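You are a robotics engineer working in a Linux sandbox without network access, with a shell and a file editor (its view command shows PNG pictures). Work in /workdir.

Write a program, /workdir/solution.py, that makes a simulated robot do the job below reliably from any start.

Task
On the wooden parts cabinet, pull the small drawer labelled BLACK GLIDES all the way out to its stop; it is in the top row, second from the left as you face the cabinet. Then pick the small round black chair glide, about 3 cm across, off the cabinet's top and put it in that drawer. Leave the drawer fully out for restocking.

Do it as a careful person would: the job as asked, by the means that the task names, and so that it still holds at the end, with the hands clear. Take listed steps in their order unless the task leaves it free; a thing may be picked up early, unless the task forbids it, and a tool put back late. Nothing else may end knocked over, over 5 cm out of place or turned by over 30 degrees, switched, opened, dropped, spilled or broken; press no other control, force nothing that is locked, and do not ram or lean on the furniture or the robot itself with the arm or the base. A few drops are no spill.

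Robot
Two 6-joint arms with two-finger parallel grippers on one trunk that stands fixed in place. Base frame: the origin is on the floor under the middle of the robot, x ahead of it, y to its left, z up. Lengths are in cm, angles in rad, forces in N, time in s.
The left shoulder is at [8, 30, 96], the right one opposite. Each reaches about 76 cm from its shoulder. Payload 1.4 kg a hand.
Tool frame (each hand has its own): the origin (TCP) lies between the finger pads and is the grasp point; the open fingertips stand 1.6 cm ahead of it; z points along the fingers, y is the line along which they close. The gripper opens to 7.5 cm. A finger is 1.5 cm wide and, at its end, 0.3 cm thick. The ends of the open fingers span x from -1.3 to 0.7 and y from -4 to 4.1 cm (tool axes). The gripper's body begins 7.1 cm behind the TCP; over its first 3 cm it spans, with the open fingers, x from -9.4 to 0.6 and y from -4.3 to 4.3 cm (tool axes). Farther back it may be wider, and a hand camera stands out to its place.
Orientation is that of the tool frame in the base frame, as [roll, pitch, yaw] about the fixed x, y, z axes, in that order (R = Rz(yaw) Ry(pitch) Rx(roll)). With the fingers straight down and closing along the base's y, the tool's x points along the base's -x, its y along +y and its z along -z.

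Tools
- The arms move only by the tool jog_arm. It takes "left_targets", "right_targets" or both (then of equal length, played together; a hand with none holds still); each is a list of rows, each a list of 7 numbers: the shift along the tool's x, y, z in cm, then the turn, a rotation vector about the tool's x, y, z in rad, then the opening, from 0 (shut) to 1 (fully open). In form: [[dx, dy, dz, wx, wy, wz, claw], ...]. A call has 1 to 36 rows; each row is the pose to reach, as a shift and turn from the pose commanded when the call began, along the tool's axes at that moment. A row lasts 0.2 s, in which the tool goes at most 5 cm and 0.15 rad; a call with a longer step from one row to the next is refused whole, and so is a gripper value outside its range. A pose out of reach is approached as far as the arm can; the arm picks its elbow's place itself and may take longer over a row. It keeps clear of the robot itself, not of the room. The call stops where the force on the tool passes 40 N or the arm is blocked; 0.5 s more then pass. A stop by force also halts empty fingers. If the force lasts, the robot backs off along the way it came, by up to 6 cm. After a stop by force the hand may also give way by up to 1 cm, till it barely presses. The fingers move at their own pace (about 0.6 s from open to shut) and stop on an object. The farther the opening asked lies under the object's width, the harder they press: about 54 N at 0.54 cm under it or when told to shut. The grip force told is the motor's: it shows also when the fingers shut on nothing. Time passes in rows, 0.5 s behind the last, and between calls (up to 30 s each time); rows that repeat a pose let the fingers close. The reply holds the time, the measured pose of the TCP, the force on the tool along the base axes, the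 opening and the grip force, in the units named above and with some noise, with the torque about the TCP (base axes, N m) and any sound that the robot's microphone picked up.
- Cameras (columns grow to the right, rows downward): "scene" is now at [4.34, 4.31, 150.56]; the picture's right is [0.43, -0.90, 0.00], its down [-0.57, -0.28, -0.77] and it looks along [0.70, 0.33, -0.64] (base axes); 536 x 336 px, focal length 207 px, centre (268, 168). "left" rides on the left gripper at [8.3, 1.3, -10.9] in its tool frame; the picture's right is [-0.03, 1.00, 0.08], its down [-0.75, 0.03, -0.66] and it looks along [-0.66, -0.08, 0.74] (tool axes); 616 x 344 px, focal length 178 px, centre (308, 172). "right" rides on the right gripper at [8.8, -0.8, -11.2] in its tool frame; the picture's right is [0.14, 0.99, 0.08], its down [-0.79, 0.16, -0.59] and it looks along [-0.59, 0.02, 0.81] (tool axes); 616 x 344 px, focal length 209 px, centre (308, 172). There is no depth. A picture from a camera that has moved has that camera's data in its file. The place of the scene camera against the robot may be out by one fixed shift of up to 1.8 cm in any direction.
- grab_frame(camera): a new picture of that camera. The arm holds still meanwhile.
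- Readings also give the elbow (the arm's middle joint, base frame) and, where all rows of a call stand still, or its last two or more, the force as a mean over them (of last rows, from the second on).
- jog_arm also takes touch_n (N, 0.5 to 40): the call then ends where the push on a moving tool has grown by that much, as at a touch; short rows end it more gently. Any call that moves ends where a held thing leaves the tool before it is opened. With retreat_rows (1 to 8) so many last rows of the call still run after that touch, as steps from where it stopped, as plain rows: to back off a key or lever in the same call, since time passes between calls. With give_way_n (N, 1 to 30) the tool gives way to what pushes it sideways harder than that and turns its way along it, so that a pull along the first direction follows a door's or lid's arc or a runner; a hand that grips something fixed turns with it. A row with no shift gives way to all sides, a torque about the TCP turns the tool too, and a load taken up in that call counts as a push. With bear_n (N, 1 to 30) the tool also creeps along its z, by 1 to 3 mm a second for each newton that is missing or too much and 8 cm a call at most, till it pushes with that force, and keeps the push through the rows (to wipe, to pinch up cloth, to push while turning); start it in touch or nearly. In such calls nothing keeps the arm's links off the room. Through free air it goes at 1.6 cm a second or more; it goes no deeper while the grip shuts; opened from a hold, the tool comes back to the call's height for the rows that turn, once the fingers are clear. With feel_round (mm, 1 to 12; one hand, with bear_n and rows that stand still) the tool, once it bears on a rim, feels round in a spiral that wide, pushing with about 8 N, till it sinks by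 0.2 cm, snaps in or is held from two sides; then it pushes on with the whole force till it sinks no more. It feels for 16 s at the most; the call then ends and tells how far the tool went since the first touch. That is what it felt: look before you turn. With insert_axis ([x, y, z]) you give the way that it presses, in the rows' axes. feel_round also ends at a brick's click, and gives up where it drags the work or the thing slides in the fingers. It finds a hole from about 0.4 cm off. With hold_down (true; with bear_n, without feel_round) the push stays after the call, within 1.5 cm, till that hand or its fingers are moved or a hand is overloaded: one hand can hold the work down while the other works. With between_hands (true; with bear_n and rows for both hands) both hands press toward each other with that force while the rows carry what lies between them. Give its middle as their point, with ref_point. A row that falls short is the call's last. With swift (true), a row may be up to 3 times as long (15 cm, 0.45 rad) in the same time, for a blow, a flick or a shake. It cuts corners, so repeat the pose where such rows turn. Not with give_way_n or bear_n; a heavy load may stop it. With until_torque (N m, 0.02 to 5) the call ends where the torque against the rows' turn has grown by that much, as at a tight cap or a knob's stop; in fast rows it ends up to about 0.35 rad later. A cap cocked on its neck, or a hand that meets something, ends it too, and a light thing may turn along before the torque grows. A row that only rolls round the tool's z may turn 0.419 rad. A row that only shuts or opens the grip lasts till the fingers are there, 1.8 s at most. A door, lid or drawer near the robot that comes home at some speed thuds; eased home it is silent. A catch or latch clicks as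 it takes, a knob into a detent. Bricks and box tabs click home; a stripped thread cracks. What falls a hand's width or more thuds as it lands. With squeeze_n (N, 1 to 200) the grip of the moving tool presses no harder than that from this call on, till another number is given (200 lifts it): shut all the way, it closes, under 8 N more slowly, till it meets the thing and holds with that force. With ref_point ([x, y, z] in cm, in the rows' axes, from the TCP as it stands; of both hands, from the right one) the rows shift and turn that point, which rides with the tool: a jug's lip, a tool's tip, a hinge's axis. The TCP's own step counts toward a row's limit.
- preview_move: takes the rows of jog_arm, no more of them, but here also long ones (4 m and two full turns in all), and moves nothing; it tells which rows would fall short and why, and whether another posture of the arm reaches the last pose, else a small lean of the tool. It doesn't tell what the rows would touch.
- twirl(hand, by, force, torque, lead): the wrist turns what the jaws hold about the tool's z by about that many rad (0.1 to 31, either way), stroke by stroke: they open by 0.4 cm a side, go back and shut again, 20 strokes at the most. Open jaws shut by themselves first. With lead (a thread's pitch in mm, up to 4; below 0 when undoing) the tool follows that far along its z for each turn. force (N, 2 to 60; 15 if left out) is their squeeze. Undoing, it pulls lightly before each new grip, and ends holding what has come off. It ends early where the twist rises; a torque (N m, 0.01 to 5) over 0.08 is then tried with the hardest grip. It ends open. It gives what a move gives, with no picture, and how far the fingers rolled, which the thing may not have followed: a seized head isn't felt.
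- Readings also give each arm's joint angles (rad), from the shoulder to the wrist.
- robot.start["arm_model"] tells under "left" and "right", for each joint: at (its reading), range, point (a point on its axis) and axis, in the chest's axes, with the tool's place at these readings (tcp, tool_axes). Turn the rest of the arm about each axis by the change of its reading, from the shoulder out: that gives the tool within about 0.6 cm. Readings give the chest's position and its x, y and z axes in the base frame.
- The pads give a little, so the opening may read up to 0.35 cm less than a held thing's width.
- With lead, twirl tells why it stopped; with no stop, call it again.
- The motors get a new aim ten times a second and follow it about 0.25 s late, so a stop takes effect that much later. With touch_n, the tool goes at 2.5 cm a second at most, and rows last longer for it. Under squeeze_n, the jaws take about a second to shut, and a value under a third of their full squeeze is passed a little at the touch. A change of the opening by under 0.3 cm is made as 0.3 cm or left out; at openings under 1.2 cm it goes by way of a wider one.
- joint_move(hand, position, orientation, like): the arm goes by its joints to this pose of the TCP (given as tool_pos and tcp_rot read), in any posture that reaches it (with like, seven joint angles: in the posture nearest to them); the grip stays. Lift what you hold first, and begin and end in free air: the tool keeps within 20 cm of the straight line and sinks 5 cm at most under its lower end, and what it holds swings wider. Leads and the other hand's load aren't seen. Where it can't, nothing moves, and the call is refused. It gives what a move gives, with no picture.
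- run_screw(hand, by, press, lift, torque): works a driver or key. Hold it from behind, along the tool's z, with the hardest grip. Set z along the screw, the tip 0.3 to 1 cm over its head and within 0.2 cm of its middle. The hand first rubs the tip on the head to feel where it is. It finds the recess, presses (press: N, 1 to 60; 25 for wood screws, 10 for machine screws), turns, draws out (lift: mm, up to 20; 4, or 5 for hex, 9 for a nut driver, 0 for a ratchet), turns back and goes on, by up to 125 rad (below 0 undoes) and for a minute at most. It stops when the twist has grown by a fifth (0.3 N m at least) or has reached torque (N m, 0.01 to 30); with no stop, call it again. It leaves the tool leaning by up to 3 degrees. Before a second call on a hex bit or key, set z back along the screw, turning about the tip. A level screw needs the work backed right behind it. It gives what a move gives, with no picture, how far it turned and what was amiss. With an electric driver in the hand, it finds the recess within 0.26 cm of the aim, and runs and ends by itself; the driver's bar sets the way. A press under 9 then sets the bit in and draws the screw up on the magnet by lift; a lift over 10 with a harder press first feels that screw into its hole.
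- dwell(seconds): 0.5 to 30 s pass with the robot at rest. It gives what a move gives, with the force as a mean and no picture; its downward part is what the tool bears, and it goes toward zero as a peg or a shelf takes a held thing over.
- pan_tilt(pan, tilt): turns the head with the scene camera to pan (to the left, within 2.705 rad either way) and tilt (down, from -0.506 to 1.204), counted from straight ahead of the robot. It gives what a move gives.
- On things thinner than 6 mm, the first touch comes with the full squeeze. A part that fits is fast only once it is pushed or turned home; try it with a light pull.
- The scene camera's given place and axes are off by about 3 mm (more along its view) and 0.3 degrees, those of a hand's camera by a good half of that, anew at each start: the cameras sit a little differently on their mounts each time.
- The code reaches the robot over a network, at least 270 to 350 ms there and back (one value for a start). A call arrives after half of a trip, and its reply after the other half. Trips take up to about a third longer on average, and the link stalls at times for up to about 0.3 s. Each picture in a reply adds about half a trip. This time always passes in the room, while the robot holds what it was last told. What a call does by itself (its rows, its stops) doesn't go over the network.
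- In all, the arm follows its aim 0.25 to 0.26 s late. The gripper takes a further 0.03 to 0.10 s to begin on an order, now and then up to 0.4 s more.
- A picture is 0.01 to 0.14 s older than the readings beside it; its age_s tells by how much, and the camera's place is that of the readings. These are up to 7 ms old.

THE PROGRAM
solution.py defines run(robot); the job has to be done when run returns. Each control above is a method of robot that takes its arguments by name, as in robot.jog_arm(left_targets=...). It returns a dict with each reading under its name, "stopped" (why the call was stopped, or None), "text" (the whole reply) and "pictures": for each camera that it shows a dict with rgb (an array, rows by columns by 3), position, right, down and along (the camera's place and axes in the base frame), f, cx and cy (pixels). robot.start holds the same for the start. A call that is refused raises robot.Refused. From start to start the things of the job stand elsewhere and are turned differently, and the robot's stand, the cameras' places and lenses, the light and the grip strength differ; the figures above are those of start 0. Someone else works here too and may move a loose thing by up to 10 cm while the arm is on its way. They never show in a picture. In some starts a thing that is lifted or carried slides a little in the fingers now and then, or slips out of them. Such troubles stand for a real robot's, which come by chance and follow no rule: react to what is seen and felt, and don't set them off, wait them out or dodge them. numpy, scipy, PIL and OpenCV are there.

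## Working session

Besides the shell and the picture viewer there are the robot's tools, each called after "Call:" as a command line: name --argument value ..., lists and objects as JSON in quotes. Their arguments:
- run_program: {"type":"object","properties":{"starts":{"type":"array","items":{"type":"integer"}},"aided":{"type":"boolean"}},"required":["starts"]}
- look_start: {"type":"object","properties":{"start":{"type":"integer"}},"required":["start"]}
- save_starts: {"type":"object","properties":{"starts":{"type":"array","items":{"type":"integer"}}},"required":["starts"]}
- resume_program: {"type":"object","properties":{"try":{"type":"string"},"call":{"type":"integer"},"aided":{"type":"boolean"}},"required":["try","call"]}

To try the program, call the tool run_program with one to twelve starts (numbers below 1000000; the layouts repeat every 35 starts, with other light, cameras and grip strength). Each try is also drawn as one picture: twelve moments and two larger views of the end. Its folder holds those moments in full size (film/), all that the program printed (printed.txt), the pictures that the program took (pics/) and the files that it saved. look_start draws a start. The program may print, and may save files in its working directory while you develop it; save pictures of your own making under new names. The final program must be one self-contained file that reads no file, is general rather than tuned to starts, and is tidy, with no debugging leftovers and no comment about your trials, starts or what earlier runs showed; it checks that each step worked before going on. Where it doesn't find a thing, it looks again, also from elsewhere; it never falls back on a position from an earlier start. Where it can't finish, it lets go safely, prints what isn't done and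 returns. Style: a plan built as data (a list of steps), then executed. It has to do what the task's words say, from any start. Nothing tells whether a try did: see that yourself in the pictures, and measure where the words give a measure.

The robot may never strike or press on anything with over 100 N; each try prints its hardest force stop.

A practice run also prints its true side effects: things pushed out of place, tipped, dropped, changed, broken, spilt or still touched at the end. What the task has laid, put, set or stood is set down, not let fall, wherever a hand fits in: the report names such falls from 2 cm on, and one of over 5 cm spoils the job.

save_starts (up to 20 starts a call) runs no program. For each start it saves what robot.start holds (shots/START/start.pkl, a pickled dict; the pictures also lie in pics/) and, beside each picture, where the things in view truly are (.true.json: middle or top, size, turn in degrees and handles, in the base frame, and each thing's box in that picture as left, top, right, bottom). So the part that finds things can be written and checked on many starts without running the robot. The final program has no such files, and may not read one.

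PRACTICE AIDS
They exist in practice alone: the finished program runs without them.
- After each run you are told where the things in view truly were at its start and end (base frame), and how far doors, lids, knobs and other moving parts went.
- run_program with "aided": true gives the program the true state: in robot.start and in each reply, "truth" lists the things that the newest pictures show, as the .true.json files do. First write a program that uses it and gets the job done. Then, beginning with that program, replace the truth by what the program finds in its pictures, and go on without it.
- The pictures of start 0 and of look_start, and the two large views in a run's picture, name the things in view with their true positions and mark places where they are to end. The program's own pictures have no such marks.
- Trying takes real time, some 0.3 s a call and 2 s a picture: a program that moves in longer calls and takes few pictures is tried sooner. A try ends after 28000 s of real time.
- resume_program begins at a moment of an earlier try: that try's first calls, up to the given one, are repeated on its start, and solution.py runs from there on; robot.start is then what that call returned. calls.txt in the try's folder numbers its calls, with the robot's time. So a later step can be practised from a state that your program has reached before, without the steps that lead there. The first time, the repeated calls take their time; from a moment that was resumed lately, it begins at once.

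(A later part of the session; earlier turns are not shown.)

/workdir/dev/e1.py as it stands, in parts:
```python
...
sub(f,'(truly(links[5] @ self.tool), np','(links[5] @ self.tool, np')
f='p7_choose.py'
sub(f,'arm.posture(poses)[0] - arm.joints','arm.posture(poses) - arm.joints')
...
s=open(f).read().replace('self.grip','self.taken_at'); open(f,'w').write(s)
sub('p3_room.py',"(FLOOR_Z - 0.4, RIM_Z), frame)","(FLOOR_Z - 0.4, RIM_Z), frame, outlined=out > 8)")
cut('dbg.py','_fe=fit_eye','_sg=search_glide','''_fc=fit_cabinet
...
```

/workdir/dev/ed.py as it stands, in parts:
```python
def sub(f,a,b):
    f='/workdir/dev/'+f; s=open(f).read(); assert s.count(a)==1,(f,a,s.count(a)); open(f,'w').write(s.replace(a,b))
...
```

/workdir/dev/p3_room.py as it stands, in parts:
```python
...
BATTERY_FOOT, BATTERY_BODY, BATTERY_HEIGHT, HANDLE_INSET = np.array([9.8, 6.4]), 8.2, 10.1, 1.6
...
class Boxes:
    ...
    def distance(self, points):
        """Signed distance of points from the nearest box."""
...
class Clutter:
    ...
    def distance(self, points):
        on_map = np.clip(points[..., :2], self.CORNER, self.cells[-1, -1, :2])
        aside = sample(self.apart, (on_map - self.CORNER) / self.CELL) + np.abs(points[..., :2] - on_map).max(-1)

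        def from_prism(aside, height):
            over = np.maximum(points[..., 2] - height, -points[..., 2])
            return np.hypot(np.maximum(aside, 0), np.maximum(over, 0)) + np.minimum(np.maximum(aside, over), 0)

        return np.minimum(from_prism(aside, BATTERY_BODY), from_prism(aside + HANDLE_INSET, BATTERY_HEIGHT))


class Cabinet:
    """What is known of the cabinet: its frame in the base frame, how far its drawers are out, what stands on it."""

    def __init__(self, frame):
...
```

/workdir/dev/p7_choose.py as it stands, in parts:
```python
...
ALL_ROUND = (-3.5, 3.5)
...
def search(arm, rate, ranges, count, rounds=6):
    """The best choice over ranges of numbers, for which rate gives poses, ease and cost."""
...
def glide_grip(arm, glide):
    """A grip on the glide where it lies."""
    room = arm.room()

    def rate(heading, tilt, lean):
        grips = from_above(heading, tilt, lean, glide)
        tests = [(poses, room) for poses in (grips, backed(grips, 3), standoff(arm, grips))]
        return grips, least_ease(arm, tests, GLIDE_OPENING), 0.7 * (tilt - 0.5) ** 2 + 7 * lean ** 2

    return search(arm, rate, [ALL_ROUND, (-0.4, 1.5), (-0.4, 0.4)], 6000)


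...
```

```bash
cd /workdir/dev; cat p4_see.py p5_path.py
```

```text
# ---------------------------------------------------------------- seeing

BINS = 16
BALL = unit(np.array(grid([-1, 0, 1], [-1, 0, 1], [-1, 0, 1])).T)


def camera_pose(picture):
    axes = Rotation.from_matrix(np.array([picture[k] for k in ("right", "down", "along")]).T)
    return pose(axes.as_matrix(), picture["position"])


def sample(image, pixels):
    """Values of an image between its pixels."""
    return ndimage.map_coordinates(image, [pixels[..., 1], pixels[..., 0]], order=1, mode="nearest")


class View:
    """One picture. Its tint (red over blue) tells wood from labels, wall, floor and dark things."""

    def __init__(self, picture, parts):
        self.rgb = np.asarray(picture["rgb"], np.float32)
        self.pose = camera_pose(picture)
        self.f, self.centre = picture["f"], np.array([picture["cx"], picture["cy"]]) - 0.5
        self.size = np.array(self.rgb.shape[1::-1])
        self.tint = cv2.GaussianBlur(np.log((self.rgb[..., 0] + 12) / (self.rgb[..., 2] + 12)), (0, 0), 0.9)
        self.light = cv2.GaussianBlur(np.log(self.rgb.mean(2) + 25), (0, 0), 0.9)
        self.channels = self.red, self.green, blue = cv2.split(cv2.GaussianBlur(self.rgb, (0, 0), 0.6))
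        self.warmth = self.tint + (self.red - blue) / 150
        self.hidden = self.cover(parts)
        self.edge_distance = np.array([self.distances(self.tint, True), self.distances(self.light, False)])

    def cover(self, parts):
        """The pixels behind the robot's parts, each given as spheres in the base frame."""
        mask = np.zeros(self.rgb.shape[:2], np.uint8)
        for part in parts:
            skin = apply(inv(self.pose), (part[:, None, :3] + part[:, None, 3:] * BALL).reshape(-1, 3))
            skin = skin[skin[:, 2] > 0.5]
            if len(skin) > 2:
                cv2.fillConvexPoly(mask, cv2.convexHull(np.int32(self.project(np.eye(4), skin).round())), 1)
        return mask > 0

    def distances(self, image, signed):
        """For each direction, every pixel's distance from the nearest edge that rises that way."""
        gx, gy = (cv2.Sobel(image, cv2.CV_32F, 1 - k, k) / 8 for k in (0, 1))
        least = 1000 * max(0.012, 3 * np.median(np.hypot(gx, gy)))
        edge = (cv2.Canny(np.int16(1000 * gx), np.int16(1000 * gy), least, 1.6 * least, L2gradient=True) > 0)
        edge &= ~self.hidden
        heading, maps = np.arctan2(gy, gx), []
        for k in range(BINS):
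            agree = np.cos(heading - 2 * np.pi * k / BINS)
            chosen = edge & ((agree if signed else np.abs(agree)) > 0.91)
            maps.append(np.minimum(cv2.distanceTransform(np.uint8(~chosen), cv2.DIST_L2, 3), 99))
        return maps

    def project(self, eye, points):
        """Pixels of points, for a camera at the pose (or poses) eye in the points' frame."""
        local = apply(inv(eye), points)
        return self.f * local[..., :2] / np.maximum(local[..., 2:], 1e-3) + self.centre

    def edge_normals(self, eye, points, along, toward):
        """Pixels of points on edges, and the edges' normals in the picture on the side of toward."""
        pixels = self.project(eye, points)
        normals = (self.project(eye, points + 0.1 * along) - pixels)[..., ::-1] * [10, -10]
        side = ((self.project(eye, points + 0.1 * toward) - pixels) * normals).sum(-1, keepdims=True)
        return pixels, normals * np.sign(side)

    def rays(self, eye, pixels):
        flat = (np.asarray(pixels, float) - self.centre) / self.f
        return unit(np.concatenate([flat, np.ones_like(flat[..., :1])], -1)) @ eye[:3, :3].T

    def index(self, pixels):
        """Row and column of pixels, and whether the picture shows the room there."""
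        clipped = np.clip(pixels, 2, self.size - 3)
        column, row = np.moveaxis(np.int32(clipped + 0.5), -1, 0)
        return row, column, (clipped == pixels).all(-1) & ~self.hidden[row, column]

    def nearness(self, pixels, normals, crease, width, unseen=0.0):
        """1 on an edge with that normal, falling off over the given width."""
        row, column, shown = self.index(pixels)
        bins = np.int32(np.rint(np.arctan2(normals[..., 1], normals[..., 0]) * BINS / (2 * np.pi))) % BINS
        away = self.edge_distance[np.int32(crease), bins, row, column]
        return np.where(shown, 1 / (1 + (away / width) ** 2), unseen)


class Outline:
    """The model's edges that a camera should see, with normals that point to the wooden side."""

    def __init__(self, view, eye, boxes, border=0):
        points, along, edge, drawer = boxes.edges()
        pixels = view.project(eye, points)
        keep = np.flatnonzero(((pixels > -border) & (pixels < view.size + border)).all(1))
        keep = keep[np.unique(np.c_[edge[keep], pixels[keep] // 5], axis=0, return_index=True)[1]]
        points, along, drawer, pixels = points[keep], along[keep], drawer[keep], pixels[keep]
        normals = unit(view.project(eye, points + 0.01 * along) - pixels)[:, ::-1] * [1, -1]
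        depth, stuff, face = map(np.array, zip(*[
            boxes.cast(eye[:3, 3], view.rays(eye, pixels + side * normals)) for side in (1.2, -1.2, 0)]))
        wooden = stuff[:2] == WOOD
        keep = (depth[2] > np.linalg.norm(points - eye[:3, 3], axis=1) - 0.15) & (face[0] != face[1])
        normals[wooden[1]] *= -1
        self.points, self.normals, self.drawer = points[keep], normals[keep], drawer[keep]
        self.crease = (wooden[0] == wooden[1])[keep]

    def match(self, view, pixels, reach):
        """The picture's edges next to these pixels, and a weight for each. A step toward the wood's tint counts most."""
        steps = np.arange(-reach - 1, reach + 1.1, 0.5)
        across = pixels[:, None] + steps[:, None] * self.normals[:, None]
        normals = self.normals[:, None]

        def profile(image, ahead=0.0):
            return np.mean([sample(image, across + ahead * normals + k * normals[..., ::-1] * [1, -1])
                            for k in (-1.5, 0, 1.5)], 0)

        colours = np.array([profile(channel) for channel in view.channels])
        rise = np.linalg.norm(ndimage.gaussian_filter1d(colours, 1.0, axis=2, order=1, mode="nearest"), axis=0)
        rise /= colours.mean((0, 2))[:, None] + 20
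        warmer = np.clip((profile(view.warmth, 2.5) - profile(view.warmth, -2.5)) / 0.2, -1, 1)
        fitting = np.where(self.crease[:, None], 0.5 - 0.2 * np.abs(warmer), 0.4 + 0.6 * warmer)
        peaks = (rise[:, 1:-1] >= np.maximum(rise[:, :-2], rise[:, 2:])) * (np.sqrt(rise) * fitting)[:, 1:-1]
        each, best = np.arange(len(rise)), 1 + (peaks * (1 - 0.3 * (steps[1:-1] / reach) ** 2)).argmax(1)
        before, peak, after = (rise[each, best + k] for k in (-1, 0, 1))
        nudge = 0.25 * (after - before) / np.maximum(2 * peak - before - after, 1e-6)
        found = pixels + (steps[best] + np.clip(nudge, -1, 1))[:, None] * self.normals
        weight = np.clip(peak / 0.015 - 0.7, 0, 1) * fitting[each, best] * (peaks.max(1) > 0)
        return found, weight * view.index(found)[2]


def anneal(score, spread, widths, count=1200):
    """The offsets, about as wide as spread, that make score(offsets, width) greatest."""
    kept = np.zeros((1, len(spread)))
    for k, width in enumerate(widths):
        tries = kept[RNG.integers(len(kept), size=count)]
        tries = np.vstack([kept, tries + RNG.normal(size=tries.shape) * spread * 0.55 ** k])
        merit = score(tries, width) - 0.002 * ((tries / spread) ** 2).sum(1)
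        kept = tries[np.argsort(-merit)[:25]]
    return kept[0]


def label_merit(view, eye, k, outs, screens):
    """How well the picture shows a drawer's label at each of these openings."""
    across, up = np.linspace(*LABEL_X, 12)[1:-1], np.linspace(*LABEL_Z, 5)[1:-1]
    rim = np.array([(x, FRONT_Y[0], z, 0, 0, s) for z, s in zip(LABEL_Z, (-1, 1)) for x in across]
                   + [(x, FRONT_Y[0], z, s, 0, 0) for x, s in zip(LABEL_X, (-1, 1)) for z in up])
    column, row = DRAWERS[k]
    points, outward = rim[:, :3] + PITCH * [column, 0, row] - outs[:, None, None] * Y, rim[:, 3:]
    pixels, normals = view.edge_normals(eye, points, np.cross(outward, Y), outward)
    in_sight = screens.in_sight(eye[:3, 3], points) & (unit(points - eye[:3, 3])[..., 1] > 0.2)
    return np.where(in_sight, view.nearness(pixels, normals, 0, 1.5, 0.3), 0.3).mean(1)


def measure_drawers(view, eye, cabinet):
    """Slides each drawer to where the picture shows its label; the wanted one only while it counts as unseen."""
    for k, out in enumerate(cabinet.out):
        screens = Boxes().add(TOP_X, TOP_Y, TOP_Z)
        if k != WANTED:
            add_tray(screens, cabinet.out[WANTED])
        elif cabinet.seen[k]:
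            continue
        outs = np.arange(0, max(AJAR + 0.7, (out + 1.5) * (k == WANTED)), 0.05)
        merit = label_merit(view, eye, k, outs, screens) + 0.06 * (outs == 0) - 0.15 * (outs < out - 4)
        if merit.max() > 0.58:
            cabinet.out[k], cabinet.seen[k] = outs[merit > merit.max() - 0.01].mean(), True


Fit = namedtuple("Fit", "quality offsets scatter")


def fit_eye(view, eyes, cabinet, widths, stretch=1.0):
    """Fits a camera's pose in the cabinet frame, and the open drawers with it.

    eyes gives the pose for six offsets, each likely to be about 1 in size; the search is wider by stretch.
    The fit's quality is the share of the model's edges that the picture bears out.
    """
    outline = Outline(view, eyes(np.zeros(6)), cabinet.looks(), 20)
    if len(outline.points) < 40:
        return Fit(0.0, np.zeros(6), np.eye(6))
    few = slice(None, None, len(outline.points) // 350 + 1)
    slide = np.outer((outline.drawer[few] == WANTED) & (cabinet.out[WANTED] > 0) & ~cabinet.seen[WANTED], -Y)
    offsets = anneal(lambda tries, width: view.nearness(
        view.project(eyes(tries[:, :6]), outline.points[few] + tries[:, 6, None, None] * slide),
        outline.normals[few], outline.crease[few], width, 0.4).mean(1), np.r_[[stretch] * 6, 0.5], widths)
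    cabinet.out[WANTED] += offsets[6] * slide.any()
    for reach in (5, 3, 2):
        eye = eyes(offsets[:6])
        measure_drawers(view, eye, cabinet)
        outline = Outline(view, eye, cabinet.looks())
        found, weight = outline.match(view, view.project(eye, outline.points), reach)
        loose = np.intersect1d(np.flatnonzero(cabinet.out > 0), outline.drawer)
        slides = 0.2 * (outline.drawer[:, None] == loose)
        offsets = np.r_[offsets[:6], np.zeros(len(loose))]

        def misses(v):
            points = outline.points - np.outer(slides @ v[6:], Y)
            return ((view.project(eyes(v[:6]), points) - found) * outline.normals).sum(1)

        for _ in range(3):
            trust = 0.22 * np.sqrt(weight) / (1 + (misses(offsets) / (reach - 1)) ** 2)
            solution = optimize.least_squares(lambda v: np.r_[trust * misses(v), v], offsets, max_nfev=3)
            offsets = solution.x
    cabinet.out[loose] += 0.2 * offsets[6:]
    row, column, shown = view.index(found)
    agree = (weight > 0.2) & (np.abs(misses(offsets)) < 1.3)
    shown &= ~outline.crease & (agree | (view.red[row, column] > 0.5 * np.median(view.red)))
    return Fit((agree & shown).sum() / max(shown.sum(), 50), offsets[:6], inv(solution.jac.T @ solution.jac)[:6, :6])


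def cabinet_guesses(view, count=6):
    """Cabinet frames, within the arms' reach, whose silhouette fits the picture best."""
    hull = Boxes().add(TOP_X, TOP_Y, TOP_Z, outlined=True).add(BODY_X, BODY_Y, (-HEIGHT, 0), outlined=True)
    points, along, edge, _ = hull.edges(6.0)
    keep = np.where(edge < 12, points[:, 2] > -0.1, points[:, 2] < -12)
    keep &= (edge < 12) | (np.arange(len(edge)) % 2 == 0)
    points, along, box = points[keep], along[keep], edge[keep] // 12
    faces = np.sign(points - np.array(hull.poses)[box, :3, 3]) * (1 - along)
    x, y = grid(np.arange(25, 100, 2.5), np.arange(-60, 80, 2.5))
    guesses = []
    for yaw in np.radians(np.arange(-180, 180, 3)):
        frames = pose(turn(Z, yaw), np.c_[x, y, np.full(len(x), HEIGHT)])
        eyes = inv(frames) @ view.pose
        in_room = eyes[:, 1, 3] < TOP_Y[1] - 10
        frames, eyes = frames[in_room], eyes[in_room]
        rim = (((eyes[:, None, :3, 3] - points) * faces > 0).sum(-1) == 1)
        pixels, normals = view.edge_normals(eyes, points, along, -faces)
        length = np.minimum(np.linalg.norm(normals, axis=-1) * (1 + box), 2.5)
        merit = ((view.nearness(pixels, normals, 0, 4.0, 0.3) - 0.35) * rim * length).sum(1)
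        guesses += [(merit[k], frames[k]) for k in np.argsort(-merit)[:6]]
    chosen = []
    for _, frame in sorted(guesses, key=lambda guess: -guess[0]):
        if all(np.abs(apply(frame, points) - apply(other, points)).max() > 7 for other in chosen):
            chosen.append(frame)
            if len(chosen) == count:
                break
    return chosen


def fit_cabinet(view, guess):
    """Brings a guess of the cabinet's frame in line with a picture of the head camera: quality and frame."""
    def eyes(offsets):
        change = twist(offsets * [2.0, 2.0, 0.8, 0.004, 0.004, 0.04])
        return shift(10 * X) @ change @ shift(-10 * X) @ inv(guess) @ view.pose

    fit = fit_eye(view, eyes, Cabinet(guess), (4, 3, 2, 1.5))
    frame = view.pose @ inv(eyes(fit.offsets))
    return fit.quality, pose(turn(Z, yaw_of(frame)), frame[:3, 3])


GLIDE_RADIUS, GLIDE_HEIGHT = 1.36, 1.6
SPOKES = turn(Z, np.arange(20) * np.pi / 10)[:, :, 0]

Sighting = namedtuple("Sighting", "merit place")
NO_SIGHTING = Sighting(0.0, None)
LIKELY, SURE = 0.5, 0.7


def glide_outline(view, eye, places, size):
    """Pixels round the outlines of glides that stand at these places, and their outward normals."""
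    toward = eye[:3, 3] - places[:, None]
    flanks = unit(np.cross(toward, Z)) * np.repeat([1, -1], 4)[:, None]
    spokes = np.broadcast_to(SPOKES, (len(places), *SPOKES.shape))
    rim = 0.9 * GLIDE_RADIUS * spokes + GLIDE_HEIGHT * Z * ((toward * spokes).sum(-1, keepdims=True) < GLIDE_RADIUS)
    sides = GLIDE_RADIUS * flanks + GLIDE_HEIGHT * np.outer(np.tile(np.linspace(0.4, 0.8, 4), 2), Z)
    points = places[:, None] + np.reshape(size, (-1, 1, 1)) * np.hstack([rim, sides])
    along = np.hstack([np.cross(spokes, Z), Z + 0 * flanks])
    pixels, normals = view.edge_normals(eye, points, along, points - places[:, None] - GLIDE_HEIGHT / 2 * Z)
    return pixels, unit(normals)


def glide_merit(view, eye, places, size, reach):
    """How much each place looks like a black disc on a lighter ground, from 0 to 1."""
    pixels, normals = glide_outline(view, eye, places, size)
    middle = pixels.mean(1, keepdims=True)
    outside, inside = (sample(view.red, pixels + side * reach * normals) for side in (1, -1))
    core = sample(view.red, (pixels + middle) / 2)
    step = np.clip(2 * (outside - np.maximum(inside, core)) / (outside + 10), 0, None)
    return np.where(view.index(pixels)[2], np.tanh(step), 0.15).mean(1)


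def search_glide(view, eye, plane, xs, ys):
    """The likeliest place for the middle of the glide's foot on a patch of a plane, with its merit."""
    x, y = grid(np.arange(*xs, 0.3), np.arange(*ys, 0.3))
    places = apply(plane, np.c_[x, y, 0 * x])
    row, column, shown = view.index(view.project(eye, places + GLIDE_HEIGHT / 2 * Z))
    places = places[shown & black_things(view, eye)[row, column]]
    if not len(places):
        return NO_SIGHTING
    scale = view.f / np.linalg.norm(places.mean(0) - eye[:3, 3])
    merits = glide_merit(view, eye, places, 1, 1 + 0.3 * scale)
    place, axes = places[merits.argmax()], plane[:3, :2].T
    change = anneal(lambda tries, reach: glide_merit(view, eye, place + tries[:, :2] @ axes, 1 + tries[:, 2], reach),
                    np.array([0.3, 0.3, 0.1]), (2.5, 2, 1.5, 1.2, 1.2), 300)
    return Sighting(merits.max(), place + change[:2] @ axes)


def spot_glide(view, eye, xs, ys, z):
    """The glide on a level patch."""
    return search_glide(view, eye, shift(z * Z), xs, ys)


def track_glide(view, eye, place):
    """The glide near a known place, which is corrected only across the line of sight."""
    ray = unit(place - eye[:3, 3])
    across = unit(np.cross(eye[:3, 1], ray))
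    return search_glide(view, eye, pose(np.array([across, np.cross(ray, across), ray]).T, place), *[(-1.5, 1.6)] * 2)


def wood_colour(view, eye, image):
    """The value that an image has on the lit wood of the top."""
    x, y = grid(np.arange(TOP_X[0], 20), np.arange(*TOP_Y))
    row, column, shown = view.index(view.project(eye, np.c_[x, y, 0 * x]))
    if shown.sum() < 10:
        raise Failed("the picture doesn't show the cabinet's top")
    row, column = row[shown], column[shown]
    warmth = view.warmth[row, column]
    return np.median(image[row, column][warmth >= np.percentile(warmth, 75)])


def black_things(view, eye):
    return (view.red < 0.6 * wood_colour(view, eye, view.red)) & (view.tint < 0.6 * wood_colour(view, eye, view.tint))


def battery_pixels(view, eye):
    """The pixels that may show a battery: black, with an orange grip and small print."""
    orange = np.log(view.red + 12) - np.log(view.green + 12)
    mask = black_things(view, eye) | (orange > wood_colour(view, eye, orange) + 0.2)
    mask = cv2.morphologyEx(np.uint8(mask), cv2.MORPH_CLOSE, np.ones((9, 9), np.uint8))
    return ndimage.binary_dilation(mask)


# ---------------------------------------------------------------- paths

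LEVERS = np.array([45, 45, 35, 22, 22, 12])


def joint_line(a, b, step=0.04):
    return np.linspace(a, b, int(np.abs(b - a).max() / step) + 2)


def way_out(arm, distance, start, margin):
    """Small steps of the joints that lead out of a narrow place."""
    steps = np.array(grid(*np.outer(0.7 / LEVERS, [0, -1, 1]))).T
    path = [start]
    for _ in range(20):
        q = np.clip(path[-1] + steps, np.minimum(start, arm.model.low + 0.1), np.maximum(start, arm.model.high - 0.1))
        places, radii = arm.spheres(q, arm.width)
        lack = np.linalg.norm(np.maximum(margin + radii - distance(places), 0), 8, axis=1)
        best = np.argmin(lack + 0.1 * np.linalg.norm(places - places[0], axis=-1).max(1))
        if best == 0:
            break
        path.append(q[best])
    return path


def find_path(arm, distance, start, goal, margin):
    """Joint angles that lead from start to goal in free air, or None."""
    ends, model, opening = np.array([start, goal]), arm.model, arm.width
    end_places, radii = arm.spheres(ends, opening)
    end_gaps = distance(end_places) - radii

    def advance(a, b):
        """The farthest point that a straight way from a toward b gets to; it stops well short of an obstacle."""
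        line = joint_line(a, b)
        places, _ = arm.spheres(line, opening)
        away = np.linalg.norm(places[:, None] - end_places, axis=-1)
        needed = np.minimum(margin, (end_gaps - 0.15 + 0.15 * away).min(1))
        clear = (distance(places) - radii >= needed).all(1)
        return b if clear.all() else line[int(0.7 * clear.argmin())]

    def free(a, b):
        return advance(a, b) is b

    def shorten(path):
        for _ in range(2):
            points = np.vstack([np.linspace(a, b, 5)[:-1] for a, b in zip(path, path[1:])] + [path[-1]])
            path, i = [points[0]], 0
            while i < len(points) - 1:
                i = next((j for j in range(len(points) - 1, i + 1, -1) if free(points[i], points[j])), i + 1)
                path.append(points[i])
            path.reverse()
        return path

    if free(start, goal):
        return [start, goal]
    low = np.maximum(model.low + 0.12, ends.min(0) - 0.8)
    high = np.minimum(model.high - 0.12, ends.max(0) + 0.8)
    trees = [[way[:k + 1] for k in range(len(way))] for way in (way_out(arm, distance, q, margin) for q in ends)]

    def grow(tree, toward, limit):
        branch = min(tree, key=lambda branch: np.abs(branch[-1] - toward) @ LEVERS)
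        share = limit / max(np.abs(toward - branch[-1]).max(), limit)
        tip = advance(branch[-1], toward if share == 1 else branch[-1] + share * (toward - branch[-1]))
        if tip is not toward and np.array_equal(tip, branch[-1]):
            return None
        tree.append(branch + [tip])
        return tree[-1]

    for k in range(1500):
        mine = grow(trees[k % 2], RNG.uniform(low, high), 0.6)
        other = mine and grow(trees[1 - k % 2], mine[-1], 10)
        if other and other[-1] is mine[-1]:
            path = mine + other[-2::-1]
            return shorten(path[::-1] if k % 2 else path)
    return None
```

```bash
cd /workdir/dev; cat p6_robot.py; cat dbg.py lib.py mk.sh lc.sh lg.sh sh.py ed.py
```

```text
# ---------------------------------------------------------------- moving

FOLDED = np.array([0.0, -0.9, 2.3, 1.3, np.pi / 2, 0.0])
GUARD_N = 22
MOST_DOUBT = 3.2
# The likely size of an arm's errors, and of their change over a long move: the cabinet's
# frame (shift and turn), the six joints, and the camera's mount (shift and turn).
ERRORS = np.repeat([1.0, 0.007, 0.007, 0.04, 0.17, 0.003], 3)
DRIFT = np.repeat([0.05, 0.001, 0.003, 0.003, 0.02, 0.001], 3)


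def apart(a, b):
    """How far poses lie apart, a radian counting as 15 cm."""
    cosine = ((a[..., :3, :3] * b[..., :3, :3]).sum((-1, -2)) - 1) / 2
    return np.linalg.norm(a[..., :3, 3] - b[..., :3, 3], axis=-1) + 15 * np.arccos(np.clip(cosine, -1, 1))


def blend(a, b, n):
    """n poses on the straight way from a to b, without a."""
    share, spin = np.arange(1, n + 1)[:, None] / n, rotvec(b @ inv(a))[..., None, :]
    R = Rotation.from_rotvec((share * spin).reshape(-1, 3)).as_matrix().reshape(a.shape[:-2] + (n, 3, 3))
    return pose(R @ a[..., None, :3, :3], a[..., None, :3, 3] + share * (b - a)[..., None, :3, 3])


def between(a, b, step):
    return blend(a, b, int(apart(a, b) / step) + 1)


class Arm:
    """One arm. Poses are those of the true tool in the cabinet frame, unless they are called readings.

    The readings are out by centimetres and degrees. A Kalman filter learns the errors from the hand's camera.
    """

    def __init__(self, job, side):
        self.job, self.side = job, side
        start = job.readings
        chest = pose(np.array(start["chest axes"]).T, start["chest position"])
        camera = inv(self.reading) @ camera_pose(start["pictures"][side])
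        self.model = ArmModel(start["arm_model"][side], chest, camera)
        self.lens = View(start["pictures"][side], self.parts(side))
        self.aim, self.opening = self.reading, self.width
        self.error, self.scatter, self.seen_at = 0 * ERRORS, np.diag(ERRORS ** 2), None

    def read(self, name):
        return np.array(self.job.readings[f"{self.side}_{name}"], float)

    @property
    def reading(self):
        return pose(Rotation.from_euler("xyz", self.read("tcp_rot")).as_matrix(), self.read("tool_pos"))

    @property
    def joints(self):
        return self.model.inverse(self.reading)

    @property
    def width(self):
        return float(self.read("width"))

    @property
    def folded(self):
        return np.abs(self.joints - FOLDED).max() < 0.15

    @property
    def pose(self):
        return self.pose_at(self.joints)

    def base(self, error):
        """The robot's base frame in the cabinet frame."""
        return twist(error[..., :6]) @ inv(self.job.cabinet.frame)

    def pose_at(self, q):
        return self.base(self.error) @ self.model.forward(q + self.error[6:12])

    def eye(self, error):
        tool = self.base(error) @ self.model.forward(self.joints + error[..., 6:12])
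        return tool @ self.model.camera @ twist(error[..., 12:])

    def posture(self, poses):
        """What the joints read at these poses."""
        return self.model.inverse(inv(self.base(self.error)) @ poses) - self.error[6:12]

    def reading_for(self, poses):
        return self.model.forward(self.posture(poses))

    def doubt(self, T):
        """How far the hand may be from where it is thought to be, at this pose."""
        return MOST_DOUBT if self.seen_at is None else min(MOST_DOUBT, 0.4 + 0.06 * apart(T, self.seen_at))

    def parts(self, camera):
        """The spheres of this arm that may hide the room from a camera."""
        if camera == self.side:
            return [np.c_[apply(self.reading, part[:, :3]), part[:, 3] + 0.45]
                    for part in self.model.hand_parts(self.width)[:4]]
        places, radii = self.model.spheres(self.joints, self.width)
        return list(np.c_[places, radii + 1.5][:, None])

    def picture(self):
        """A view of the hand's camera, and the camera's pose."""
        return self.job.view(self.side), self.eye(self.error)

    def glance(self, gauge=False):
        """Takes a picture and learns from it where the hand truly is. Gives view and eye, or None.

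        With gauge, it also measures anew how far the wanted drawer is out.
        """
        view, cabinet = self.job.view(self.side), self.job.cabinet
        cabinet.seen[WANTED] &= not gauge
        drift, fits = DRIFT ** 2 * min(1, self.doubt(self.pose) / 2), []
        for distrust, handicap in ((0, 0), (0.4, 0.1), (1, 0.2)):
            if all(fit[0] < 0.98 - handicap for fit in fits):
                fits.append(self.fit(view, self.scatter + np.diag(drift + (distrust * ERRORS) ** 2), handicap))
        quality, error, scatter, seen = max(fits, key=lambda fit: fit[0])
        if quality < 0.5:
            return None
        if cabinet.seen[WANTED] or not seen.seen[WANTED]:
            seen.out[WANTED] = cabinet.out[WANTED]
        cabinet.out, cabinet.seen = seen.out, seen.seen
        self.error, self.scatter = error, scatter
        self.seen_at = self.pose
        return view, self.eye(error)

    def fit(self, view, scatter, handicap):
        """What a picture makes of the errors: its quality, the errors, their scatter, and the cabinet as it shows it."""
        causes, cabinet = np.linalg.cholesky(scatter).T, copy.deepcopy(self.job.cabinet)
        effects = inv(self.eye(self.error)) @ self.eye(self.error + causes)
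        causes = np.linalg.qr(np.c_[effects[:, :3, 3], rotvec(effects)])[0].T @ causes
        widths = (10, 7, 5, 3, 2, 2) if np.linalg.norm(rotvec(effects)) > 0.03 else (4, 3, 2, 2)
        fit = fit_eye(view, lambda offsets: self.eye(self.error + offsets @ causes), cabinet, widths, 1.5)
        scatter = scatter + causes.T @ (fit.scatter - np.eye(6)) @ causes
        return fit.quality - handicap, self.error + fit.offsets @ causes, scatter, cabinet

    def look(self, gauge=False):
        sight = self.glance(gauge) or self.glance(gauge)
        if sight is None:
            raise Failed(f"the {self.side} camera doesn't show the cabinet where it should be")
        return sight

    def room(self, out=None, others_folded=True):
        """A function that tells how far points are from all that this arm must not touch.

        Given how far the wanted drawer is out, it leaves that drawer's knob free to be gripped.
        """
        cabinet = self.job.cabinet
        boxes = cabinet.solids(cabinet.out[WANTED] if out is None else out)
        if out is None:
            boxes.add(*KNOB_BOX, cabinet.drawer_frame(WANTED) @ shift(KNOB))
        for other in self.job.arms:
            if other is not self:
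                places, radii = other.model.spheres(FOLDED if others_folded else other.joints, other.width)
                span = np.c_[(places - radii[:, None]).min(0), (places + radii[:, None]).max(0)]
                boxes.add(*span, inv(cabinet.frame))
        return lambda points: np.minimum(boxes.distance(points), cabinet.clutter.distance(points))

    def spheres(self, q, opening):
        """The spheres of hand and arm in the cabinet frame, at these readings of the joints."""
        places, radii = self.model.spheres(q + self.error[6:12], opening)
        return apply(self.base(self.error), places), radii

    def ease(self, poses, opening, room):
        """How well the arm can take these poses: 1 or more with room to spare, below 0 not at all."""
        q = self.posture(poses)
        spare = np.minimum(q - self.model.low, self.model.high - q).min(-1)
        able = spare > 0
        ease = np.where(able, np.minimum(spare / 0.25, 1.5), spare - 2)
        if able.any():
            places, radii = self.spheres(q[able], opening)
            wanted = LEEWAY + 0.07 * np.minimum(np.linalg.norm(places - poses[able][:, None, :3, 3], axis=-1), 25)
            ease[able] = np.minimum(ease[able], ((room(places) - radii) / wanted).min(-1))
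        return ease

    def follow(self, readings, pressing=False, **options):
        """Plays poses, given as readings. Tells whether they were played to the end.

        The rows count from the motors' aim, which is not told: it is kept track of, and drawn toward the readings.
        """
        for first in range(0, len(readings), 36):
            part = readings[first:first + 36]
            change = inv(self.aim) @ part
            rows = np.c_[change[:, :3, 3], rotvec(change), np.full(len(part), min(self.opening / FULL_OPEN, 1))]
            reply = self.job.call("jog_arm", **{f"{self.side}_targets": rows.tolist()}, **options)
            self.aim = part[-1] if pressing else blend(part[-1], self.reading, 5)[0]
            if reply["stopped"] or not pressing and apart(self.aim, self.reading) > 1.6:
                self.aim = self.reading
            if reply["stopped"]:
                return False
        return True

    def move(self, target, step=1.5, **options):
        return self.follow(between(self.aim, self.reading_for(target), step), **options)

    def creep(self, target, **options):
        """Moves slowly, and stops at a touch."""
        return self.move(target, 0.5, touch_n=GUARD_N, **options)

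    def push(self, way, step):
        """Moves the aim on, whether or not the hand has followed it so far."""
        goal = shift(self.job.cabinet.frame[:3, :3] @ way) @ self.aim
        self.follow(between(self.aim, goal, step), pressing=True)

    def miss(self, target):
        return np.linalg.norm(self.pose[:3, 3] - target[:3, 3])

    def expect(self, target, within):
        if self.miss(target) > within:
            raise Failed(f"the {self.side} hand was held up {self.miss(target):.1f} cm from its aim")

    def approach(self, target):
        if not self.creep(target):
            self.creep(target)
        self.expect(target, 2.0)

    def arrive(self, target, within=0.6):
        """Creeps to a pose. The soft joints overshoot up and down, so the last bit is made in parts."""
        if self.miss(target) > 1.2:
            self.approach(shift(unit((self.pose - target)[:3, 3])) @ target)
        for _ in range(7):
            if self.miss(target) < 0.35 * within or np.linalg.norm((self.aim - self.reading)[:3, 3]) > 1.6:
                break
            self.push((target - self.pose)[:3, 3] * [1, 1, 0.55], 0.4)
        self.expect(target, within)

    def grip(self, opening):
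        self.opening = opening
        self.follow(np.array([self.aim] * 3), pressing=True)

    def walk(self, poses):
        """Follows closely spaced poses, the slower the nearer things are, and looks where a gap gets narrow."""
        places, radii = self.spheres(self.posture(poses), self.width)
        gaps = (self.room(others_folded=False)(places) - radii).min(1)

        def play(part):
            readings = self.reading_for(poses[part])
            done = self.follow(np.concatenate([between(self.aim, readings[0], 1.5), readings[1:]]))
            if not done or self.miss(poses[part[-1]]) > 3:
                raise Failed(f"the {self.side} arm was stopped on its way")

        part = [0]
        for k in range(1, len(poses)):
            narrowing = gaps[k] < min(gaps[part[-1]] - 0.05, gaps[part].max() - 0.5)
            look = narrowing and self.doubt(poses[k]) > max(gaps[k], 1.0)
            if look or k == len(poses) - 1 or apart(poses[part[-1]], poses[k + 1]) > np.clip(gaps[k], 1.0, 2.2):
                part.append(k)
            if look:
                play(part)
                self.glance()
                part = [k]
        play(part)

    def travel(self, goal):
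        """Goes to a pose through free air."""
        room = self.room(others_folded=False)
        for margin in (4.0, 2.5, 1.2):
            path = find_path(self, room, self.joints, self.posture(goal), margin)
            if path:
                q = np.vstack([joint_line(a, b, 0.004) for a, b in zip(path, path[1:])])
                return self.walk(self.pose_at(q))
        raise Failed(f"there is no free way for the {self.side} arm")

    def fold(self):
        if not self.folded:
            self.travel(self.pose_at(FOLDED))

    def reach(self, goal, opening):
        """Goes to a pose while the other arm is folded away."""
        for other in self.job.arms:
            if other is not self:
                other.fold()
        if opening < self.width - 0.3:
            self.grip(opening)
        self.travel(goal)
        if opening > self.width + 0.3:
            self.grip(opening)




import pickle as _pk, traceback as _tb, time as _tm
_C={}; _L=[]; _T=[]; _J=[]
def _say(*a): _T.append(f"{_J[0].readings['t'] if _J else 0:6.1f} "+' '.join(str(np.round(x,2).tolist()) if isinstance(x,(np.ndarray,float)) else str(x) for x in a))
_call=Job.call
def _c(self,control,**k):
    _J[:]=[self]
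    for a in self.arms: _C.setdefault(a.side,a.reading)
    r=_call(self,control,**k)
    if control=='jog_arm':
        h='left' if 'left_targets' in k else 'right'; a=self.arms[h=='right']; x=[l for l in r['text'].split('\n') if 'reach' in l or 'sound' in l.lower() or 'heard' in l]
        _C[h]=_C[h]@twist(np.array(k[h+'_targets'][-1][:6])); F=self.cabinet.frame[:3,:3]; _M.append((h,_C[h],a.reading,a.joints,a.width,r['stopped'],a.read('contact_force'),a.read('wrist_torque')))
        _say('  jog',h[0],len(k[h+'_targets']),'T' if 'touch_n' in k else '',a.pose[:3,3],'lag',((a.reading-_C[h])[:3,3]@F).round(1),'F',(a.read('contact_force')@self.cabinet.frame[:3,:3]).round(),'w',a.width,(r['stopped'] or '')[:90],*x)
    return r
Job.call=_c
_fc=fit_cabinet
def fit_cabinet(v,g):
    r=_fc(v,g); _say('scene',float(r[0])); return r
_af=Arm.fit; _gl=Arm.glance; _Q=[]
def _f(self,view,*a):
    r=_af(self,view,*a); _Q.append(r); _V[0]=view; return r
Arm.fit=_f
def _g(a,gauge=False):
    _Q.clear(); j=a.job; c=j.cabinet; T0=a.pose; x0,P0,o0=a.error,a.scatter,c.out.copy(); r=_gl(a,gauge); T=a.pose; b=max(_Q,key=lambda f:f[0])
    _say('LOOK',len(_L),a.side[0],'q',*[float(f[0]) for f in _Q],'d',T[:3,3]-T0[:3,3],np.degrees(rotvec(T@inv(T0))).round(1),'dq',np.degrees(a.error[9:12]).round(1),'out',float(c.out[WANTED]))
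    p=dict(j.readings['pictures'][a.side]); p['rgb']=np.array(p['rgb'])
    _L.append(dict(pic=p,hidden=np.packbits(_V[0].hidden),eye0=a.eye(x0),eye=a.eye(b[1]),q=b[0],out0=o0,out=b[3].out.copy(),side=a.side,joints=a.joints,width=a.width,camera=a.model.camera,frame=c.frame,prior=(x0,P0),gauge=gauge,taken=np.packbits(c.clutter.taken),t=j.readings['t']))
    return r
Arm.glance=_g
_sg=search_glide; _V=[None]
def search_glide(view,eye,*a):
    g=_sg(view,eye,*a)
    if view is not _V[0]:
        j=_J[0]; p=dict(j.readings['pictures'][_L[-1]['side']]); p['rgb']=np.array(p['rgb']); _L.append(dict(_L[-1],pic=p,hidden=np.packbits(view.hidden),eye=eye,eye0=eye,q=0,glides=[]))
    _say('GLIDE',len(_L)-1,g[1],float(g[0])); _L[-1].setdefault('glides',[]).append((a,g[1])); return g
_bo=best_of
def best_of(ch,f):
    _say('CHOOSE',f[-22:],[(c.arm.side[0],round(float(c.ease),2),round(float(c.merit),2)) for c in ch]); c=_bo(ch,f)
    T=c.pose[0] if isinstance(c.pose,tuple) else c.pose
    _T[-1]+=f' -> {c.arm.side[0]} '+(str(T[:,:3,3].round().tolist()) if T.ndim==3 else f'{T[:3,3].round(1).tolist()} z{T[:3,2].round(2).tolist()} y{T[:3,1].round(2).tolist()}')
    return c
_S=[]; _M=[]
def _state(j):
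    c=j.cabinet
    return c and dict(readings={k:v for k,v in j.readings.items() if k!='pictures'},frame=c.frame,out=c.out.copy(),seen=c.seen.copy(),taken=c.clutter.taken,arms=[(a.error,a.scatter,a.seen_at,a.aim,a.opening) for a in j.arms],glide=j.glide,grip=j.taken_at,hold=j.hold,goal=_G[-1:])
_G=[]; _tr=Arm.travel
def _t(self,goal): _G.append((self.side,goal)); return _tr(self,goal)
Arm.travel=_t
def _wrap(n,f):
    def g(j):
        _say('==',n,f.__name__)
        try: return f(j)
        except Failed as e:
            _say('FAILED',len(_S),e); _S.append(_state(j)); raise
    return f and g
PLAN[:]=[s._replace(do=_wrap(s.name,s.do),check=_wrap('check',s.check)) for s in PLAN]
_run=run
def run(robot):
    try: _run(robot)
    except Exception: _say(_tb.format_exc()); raise
    finally:
        open('log.txt','w').write('\n'.join(_T).replace(', ',',').replace('.0,',',').replace('.0]',']')+'\n'); _pk.dump(({k:v for k,v in robot.start.items() if k!='pictures'},_L),open('log.pkl','wb')); _pk.dump((dict(robot.start),_S,_M),open('state.pkl','wb'))
from common import *
import glob,sys,time
for f in sorted(glob.glob('/workdir/dev/p[0-9]*_*.py')): exec(compile(open(f).read(),f,'exec'))
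def tool(d,h): return pose(Rotation.from_euler('xyz',d[h+'_tcp_rot']).as_matrix(),d[h+'_tool_pos'])
def cam(p): return pose(np.array([p['right'],p['down'],p['along']]).T,p['position'])
def model(d,h): return ArmModel(d['arm_model'][h],pose(np.array(d['chest axes']).T,d['chest position']),inv(tool(d,h))@cam(d['pictures'][h]))
def mkview(st,r,c):
    parts=[]; p=r['pictures'][c]
    for h in ('left','right'):
        m=model(st,h)
        if h==c:
            T=cam(p)@inv(m.camera); parts+=[np.c_[apply(T,x[:,:3]),x[:,3]+.25] for x in m.hand_parts(r[h+'_width'])[:4]]
        else:
            a,b=m.spheres(np.array(r[h+'_joint angles'])[JOINTS],7.5); parts+=list(np.c_[a,b+1.5][:,None])
    return View(p,parts)
def draw(view,eye,cab,S=2,text=''):
    im=cv2.resize(view.rgb,None,fx=S,fy=S,interpolation=cv2.INTER_CUBIC).clip(0,255).astype(np.uint8)
    cs,_=cv2.findContours(cv2.resize(np.uint8(view.hidden),None,fx=S,fy=S),cv2.RETR_LIST,cv2.CHAIN_APPROX_SIMPLE); cv2.drawContours(im,cs,-1,(0,100,255),1)
    o=Outline(view,eye,cab.looks()); px=view.project(eye,o.points); f,w=o.match(view,px,2)
    good=(w>.2)&(np.abs(((f-px)*o.normals).sum(1))<1.2)
    for p,g,c,sh in zip((px+.5)*S,good,o.crease,view.index(px)[2]):
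        if sh: cv2.circle(im,(int(p[0]),int(p[1])),1 if S>1 else 0,((0,255,255) if c else (0,255,0)) if g else ((255,0,255) if c else (255,0,0)),-1)
    cv2.putText(im,text,(4,14),0,.45,(255,255,0),1)
    return im
def sheet(ims,name,cols=3):
    h=max(i.shape[0] for i in ims); w=max(i.shape[1] for i in ims)
    W=Image.new('RGB',(w*cols,h*((len(ims)+cols-1)//cols)))
    for i,im in enumerate(ims): W.paste(Image.fromarray(im),((i%cols)*w,(i//cols)*h))
    W.save(f'/workdir/pics/{name}.png')

def truth(s):
    d,th=load(s)
    if not th: return d,None,None,[]
    C=true_frame(th); Ci=inv(C); yaw=np.degrees(np.arctan2(C[1,0],C[0,0])); L=[]
    for c in ('scene','left','right'):
        p=f'/workdir/shots/{s}/pics/000_{c}.true.json'
        if os.path.exists(p): L+=json.load(open(p))['things']
    B={tuple(t['centre']):t for t in L if t['name']=='speaker battery' and 'size' in t}
    g=th.get('felt glide')
    return d,C,g and np.r_[apply(Ci,g['centre']),g['size'][0]],sorted([tuple(np.r_[apply(Ci,t['centre'])[:2],(t['yaw']-yaw)%180].round(1).tolist()) for t in B.values()])
def rectv(v,e,o,a,b,na,nb,img=None):
    i,j=np.meshgrid(np.arange(na),np.arange(nb)); P=np.array(o)+i[...,None]*np.array(a)+j[...,None]*np.array(b)
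    uv=v.project(e,P.reshape(-1,3)).reshape(nb,na,2).astype(np.float32)
    return cv2.remap(v.rgb if img is None else img,uv[...,0],uv[...,1],cv2.INTER_CUBIC)
class FakeJob:
    def __init__(s,n):
        d,C,g,B=truth(n); s.readings=dict(d); s.g=g; s.B=B
        if C is None: C=pickle.load(open('/workdir/dev/fits.pkl','rb'))[n][0]
        s.cabinet=Cabinet(C); s.arms=[Arm(s,h) for h in ('left','right')]
    def fold(s):
        for h in ('left','right'): T=s.arms[h=='right'].model.forward(FOLDED); s.readings[h+'_tool_pos']=T[:3,3]; s.readings[h+'_tcp_rot']=Rotation.from_matrix(T[:3,:3]).as_euler('xyz')
    def clutter(s):
        c=s.cabinet.clutter; t=c.taken&(c.cells[...,0]>9)
        for x,y,a in s.B: t|=(np.abs((c.cells-[x,y,0])@turn(Z,np.radians(a)))<=[3.7,5.2,1]).all(-1)
        c.keep(t)
def why(a,T,op,room):
    q=a.posture(T); sp=np.minimum(q-a.model.low,a.model.high-q).min(); P,r=a.spheres(q,op); w=LEEWAY+.07*np.minimum(np.linalg.norm(P-T[:3,3],axis=1),25); e=(room(P)-r)/w; k=e.argmin()
    return f'j{np.minimum(q-a.model.low,a.model.high-q).argmin()} {sp:.2f} s{k} {e[k]:.2f} {P[k].round().astype(int)}'
def runlog(n):
    f=sorted(glob.glob(f'/workdir/runs/{n}*/log.pkl'))[0]; return pickle.load(open(f,'rb'))
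def logview(l):
    h,w=l['pic']['rgb'].shape[:2]; hid=np.unpackbits(l['hidden'])[:h*w].reshape(h,w)>0
    old=View.cover; View.cover=lambda s,p:hid; v=View(l['pic'],[]); View.cover=old; return v
def show(l,i,S=1,eye=None,out=None):
    v=logview(l); cab=Cabinet(l['frame']); cab.out=l['out'] if out is None else out; e=l['eye'] if eye is None else eye
    im=draw(v,e,cab,S,f"{i} q{l['q']:.2f}")
    for a,g in l.get('glides',[]):
        if g is not None:
            for p in (glide_outline(v,e,np.array(g[0] if isinstance(g,tuple) else g)[None],1)[0][0]+.5)*S: cv2.circle(im,(int(p[0]),int(p[1])),S//2,(255,255,0),-1)
    return im
def runstate(n):
    return pickle.load(open(sorted(glob.glob(f'/workdir/runs/{n}*/state.pkl'))[0],'rb'))
def jobat(n,k=0):
    st,S,M=runstate(n); s=S[k]
    class R: start=st
    j=Job(R); j.readings.update(s['readings']); c=j.cabinet=Cabinet(s['frame']); c.out,c.seen=s['out'],s['seen']; c.clutter.keep(s['taken'])
    for a,v in zip(j.arms,s['arms']): a.error,a.scatter,a.seen_at,a.aim,a.opening=v
    j.glide=s['glide']; j.taken_at,j.hold,j.goal=s['grip'],s['hold'],s['goal']
    return j
#!/bin/sh
cd /workdir/dev; cat p[1-9]_*.py dbg.py > ../solution.py; python3 -m py_compile ../solution.py && echo built
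#!/bin/sh
# lc.sh RUN step-pattern : the compact log of all steps that match
awk -v p="$2" '/ == /&&!/== check/{s=($0~p)} s' /workdir/runs/$1*/log.txt | grep -v "camera there\|== check\|w 7.[45]\| LOOK" | cut -c7-150 | sed 's/ lag \[[^]]*\]//; s/ F \[[^]]*\]//; s/   jog . [0-9]* */ /; s/ w 4.[56][0-9]* *$//' | paste -sd'|' | sed 's/|  */|/g; s/|==/\n==/g'
#!/bin/sh
# lg.sh RUN from-pattern n
grep -m1 -A${3:-60} "$2" /workdir/runs/$1*/log.txt | grep -v "camera there\|== check" | cut -c7-170 | sed 's/ lag \[[^]]*\]//; s/ out [0-9.]*$//; s/   jog/ j/'
from lib import *
st,L=runlog(sys.argv[1]); idx=eval(sys.argv[2]); S=int(sys.argv[3]) if len(sys.argv)>3 else 1
sheet([show(L[i],i,S) for i in idx],'a',1 if S>1 else 2 if len(idx)<=6 else 3)
def sub(f,a,b):
    f='/workdir/dev/'+f; s=open(f).read(); assert s.count(a)==1,(f,a,s.count(a)); open(f,'w').write(s.replace(a,b))
def cut(f,a,b,new):
    f='/workdir/dev/'+f; s=open(f).read(); i=s.index(a); j=s.index(b,i) if b else len(s); open(f,'w').write(s[:i]+new+s[j:])
```

```bash
cd /workdir/dev; cat > /tmp/e.py <<'E'
import sys; sys.path.insert(0,'/workdir/dev')
from ed import *
sub('p7_choose.py',"return search(arm, rate, [ALL_ROUND, (-0.4, 1.5), (-0.4, 0.4)], 6000)","return search(arm, rate, [ALL_ROUND, (-0.4, 1.5), (-0.25, 0.25)], 6000)")
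sub('p3_room.py','''        return np.minimum(from_prism(aside, BATTERY_BODY), from_prism(aside + HANDLE_INSET, BATTERY_HEIGHT))
''','''        return np.minimum(from_prism(aside, BATTERY_BODY), from_prism(aside + HANDLE_INSET, BATTERY_HEIGHT))

    def in_sight(self, origin, points):
        """Whether no battery stands between the origin and each point."""
        return self.distance(np.linspace(origin, points, 50)).min(0) > 0
''')
E
python3 /tmp/e.py; grep -n "spot_glide\|track_glide\|search_glide" p*.py; cat t33.py; ls ../runs | tail -40
```

```text
p4_see.py:277:def search_glide(view, eye, plane, xs, ys):
p4_see.py:293:def spot_glide(view, eye, xs, ys, z):
p4_see.py:295:    return search_glide(view, eye, shift(z * Z), xs, ys)
p4_see.py:298:def track_glide(view, eye, place):
p4_see.py:302:    return search_glide(view, eye, pose(np.array([across, np.cross(ray, across), ray]).T, place), *[(-1.5, 1.6)] * 2)
p8_job.py:89:            best = max(best, spot_glide(view, eye, xs, TOP_Y, 0), key=lambda sighting: sighting.merit)
p8_job.py:104:            sighting = spot_glide(view, eye, INNER_X, (front, TOP_Y[0] + 6), FLOOR_Z)
p8_job.py:192:            merit, glide = track_glide(view, eye, self.glide)
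from lib import *
from multiprocessing import Pool
def one(s):
    j=FakeJob(s); j.fold(); j.clutter(); j.cabinet.out[WANTED]=TRAVEL; j.cabinet.seen[:]=True; r=np.random.default_rng(s); c=j.cabinet.clutter
    if j.g is None: return f'{s} no glide'
    o=f'{s} hold '+' '.join(f'{drawer_hold(a,pose(DOWN)).ease:.1f}' for a in j.arms)
    for k in range(5):
        while True:
            g=j.g[:3]*[1,1,0]+(k>0)*r.uniform(5,10)*turn(Z,r.uniform(0,7))[:,0]
            if k==0 or -22<g[0] and -1<g[1]<25 and c.distance(g[None]+Z)[0]>1.5: break
        ch=[transfer(a,g) for a in j.arms]; e=max(x.ease for x in ch); o+=f' | {e:.1f}'
        if e<.4:
            o+=f' {g[:2].round().astype(int)} d{min(np.linalg.norm(apply(j.cabinet.frame,g)[:2]-a.model.point[0][:2]) for a in j.arms):.0f} N '+','.join(f'{nudge(a,b,g).ease:.1f}' for a in j.arms for b in j.arms)
    return o
with Pool(2) as p:
    for o in p.imap(one,range(35)): print(o,flush=True)
002_start1
004_start0
004_start7
005_start7
006_start26
008_start23
009_start8
010_start0
011_start0
011_start1
012_start0
013_start3
014_start3
015_start2
015_start3
015_start4
015_start5
016_start2
016_start5
016_start6
016_start7
017_start2
018_start10
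018_start5
018_start8
018_start9
019_start12
019_start15
019_start17
019_start20
019_start24
020_start12
020_start15
021_start18
021_start19
021_start31
021_start50
022_start17
023_start50
023_start85
```

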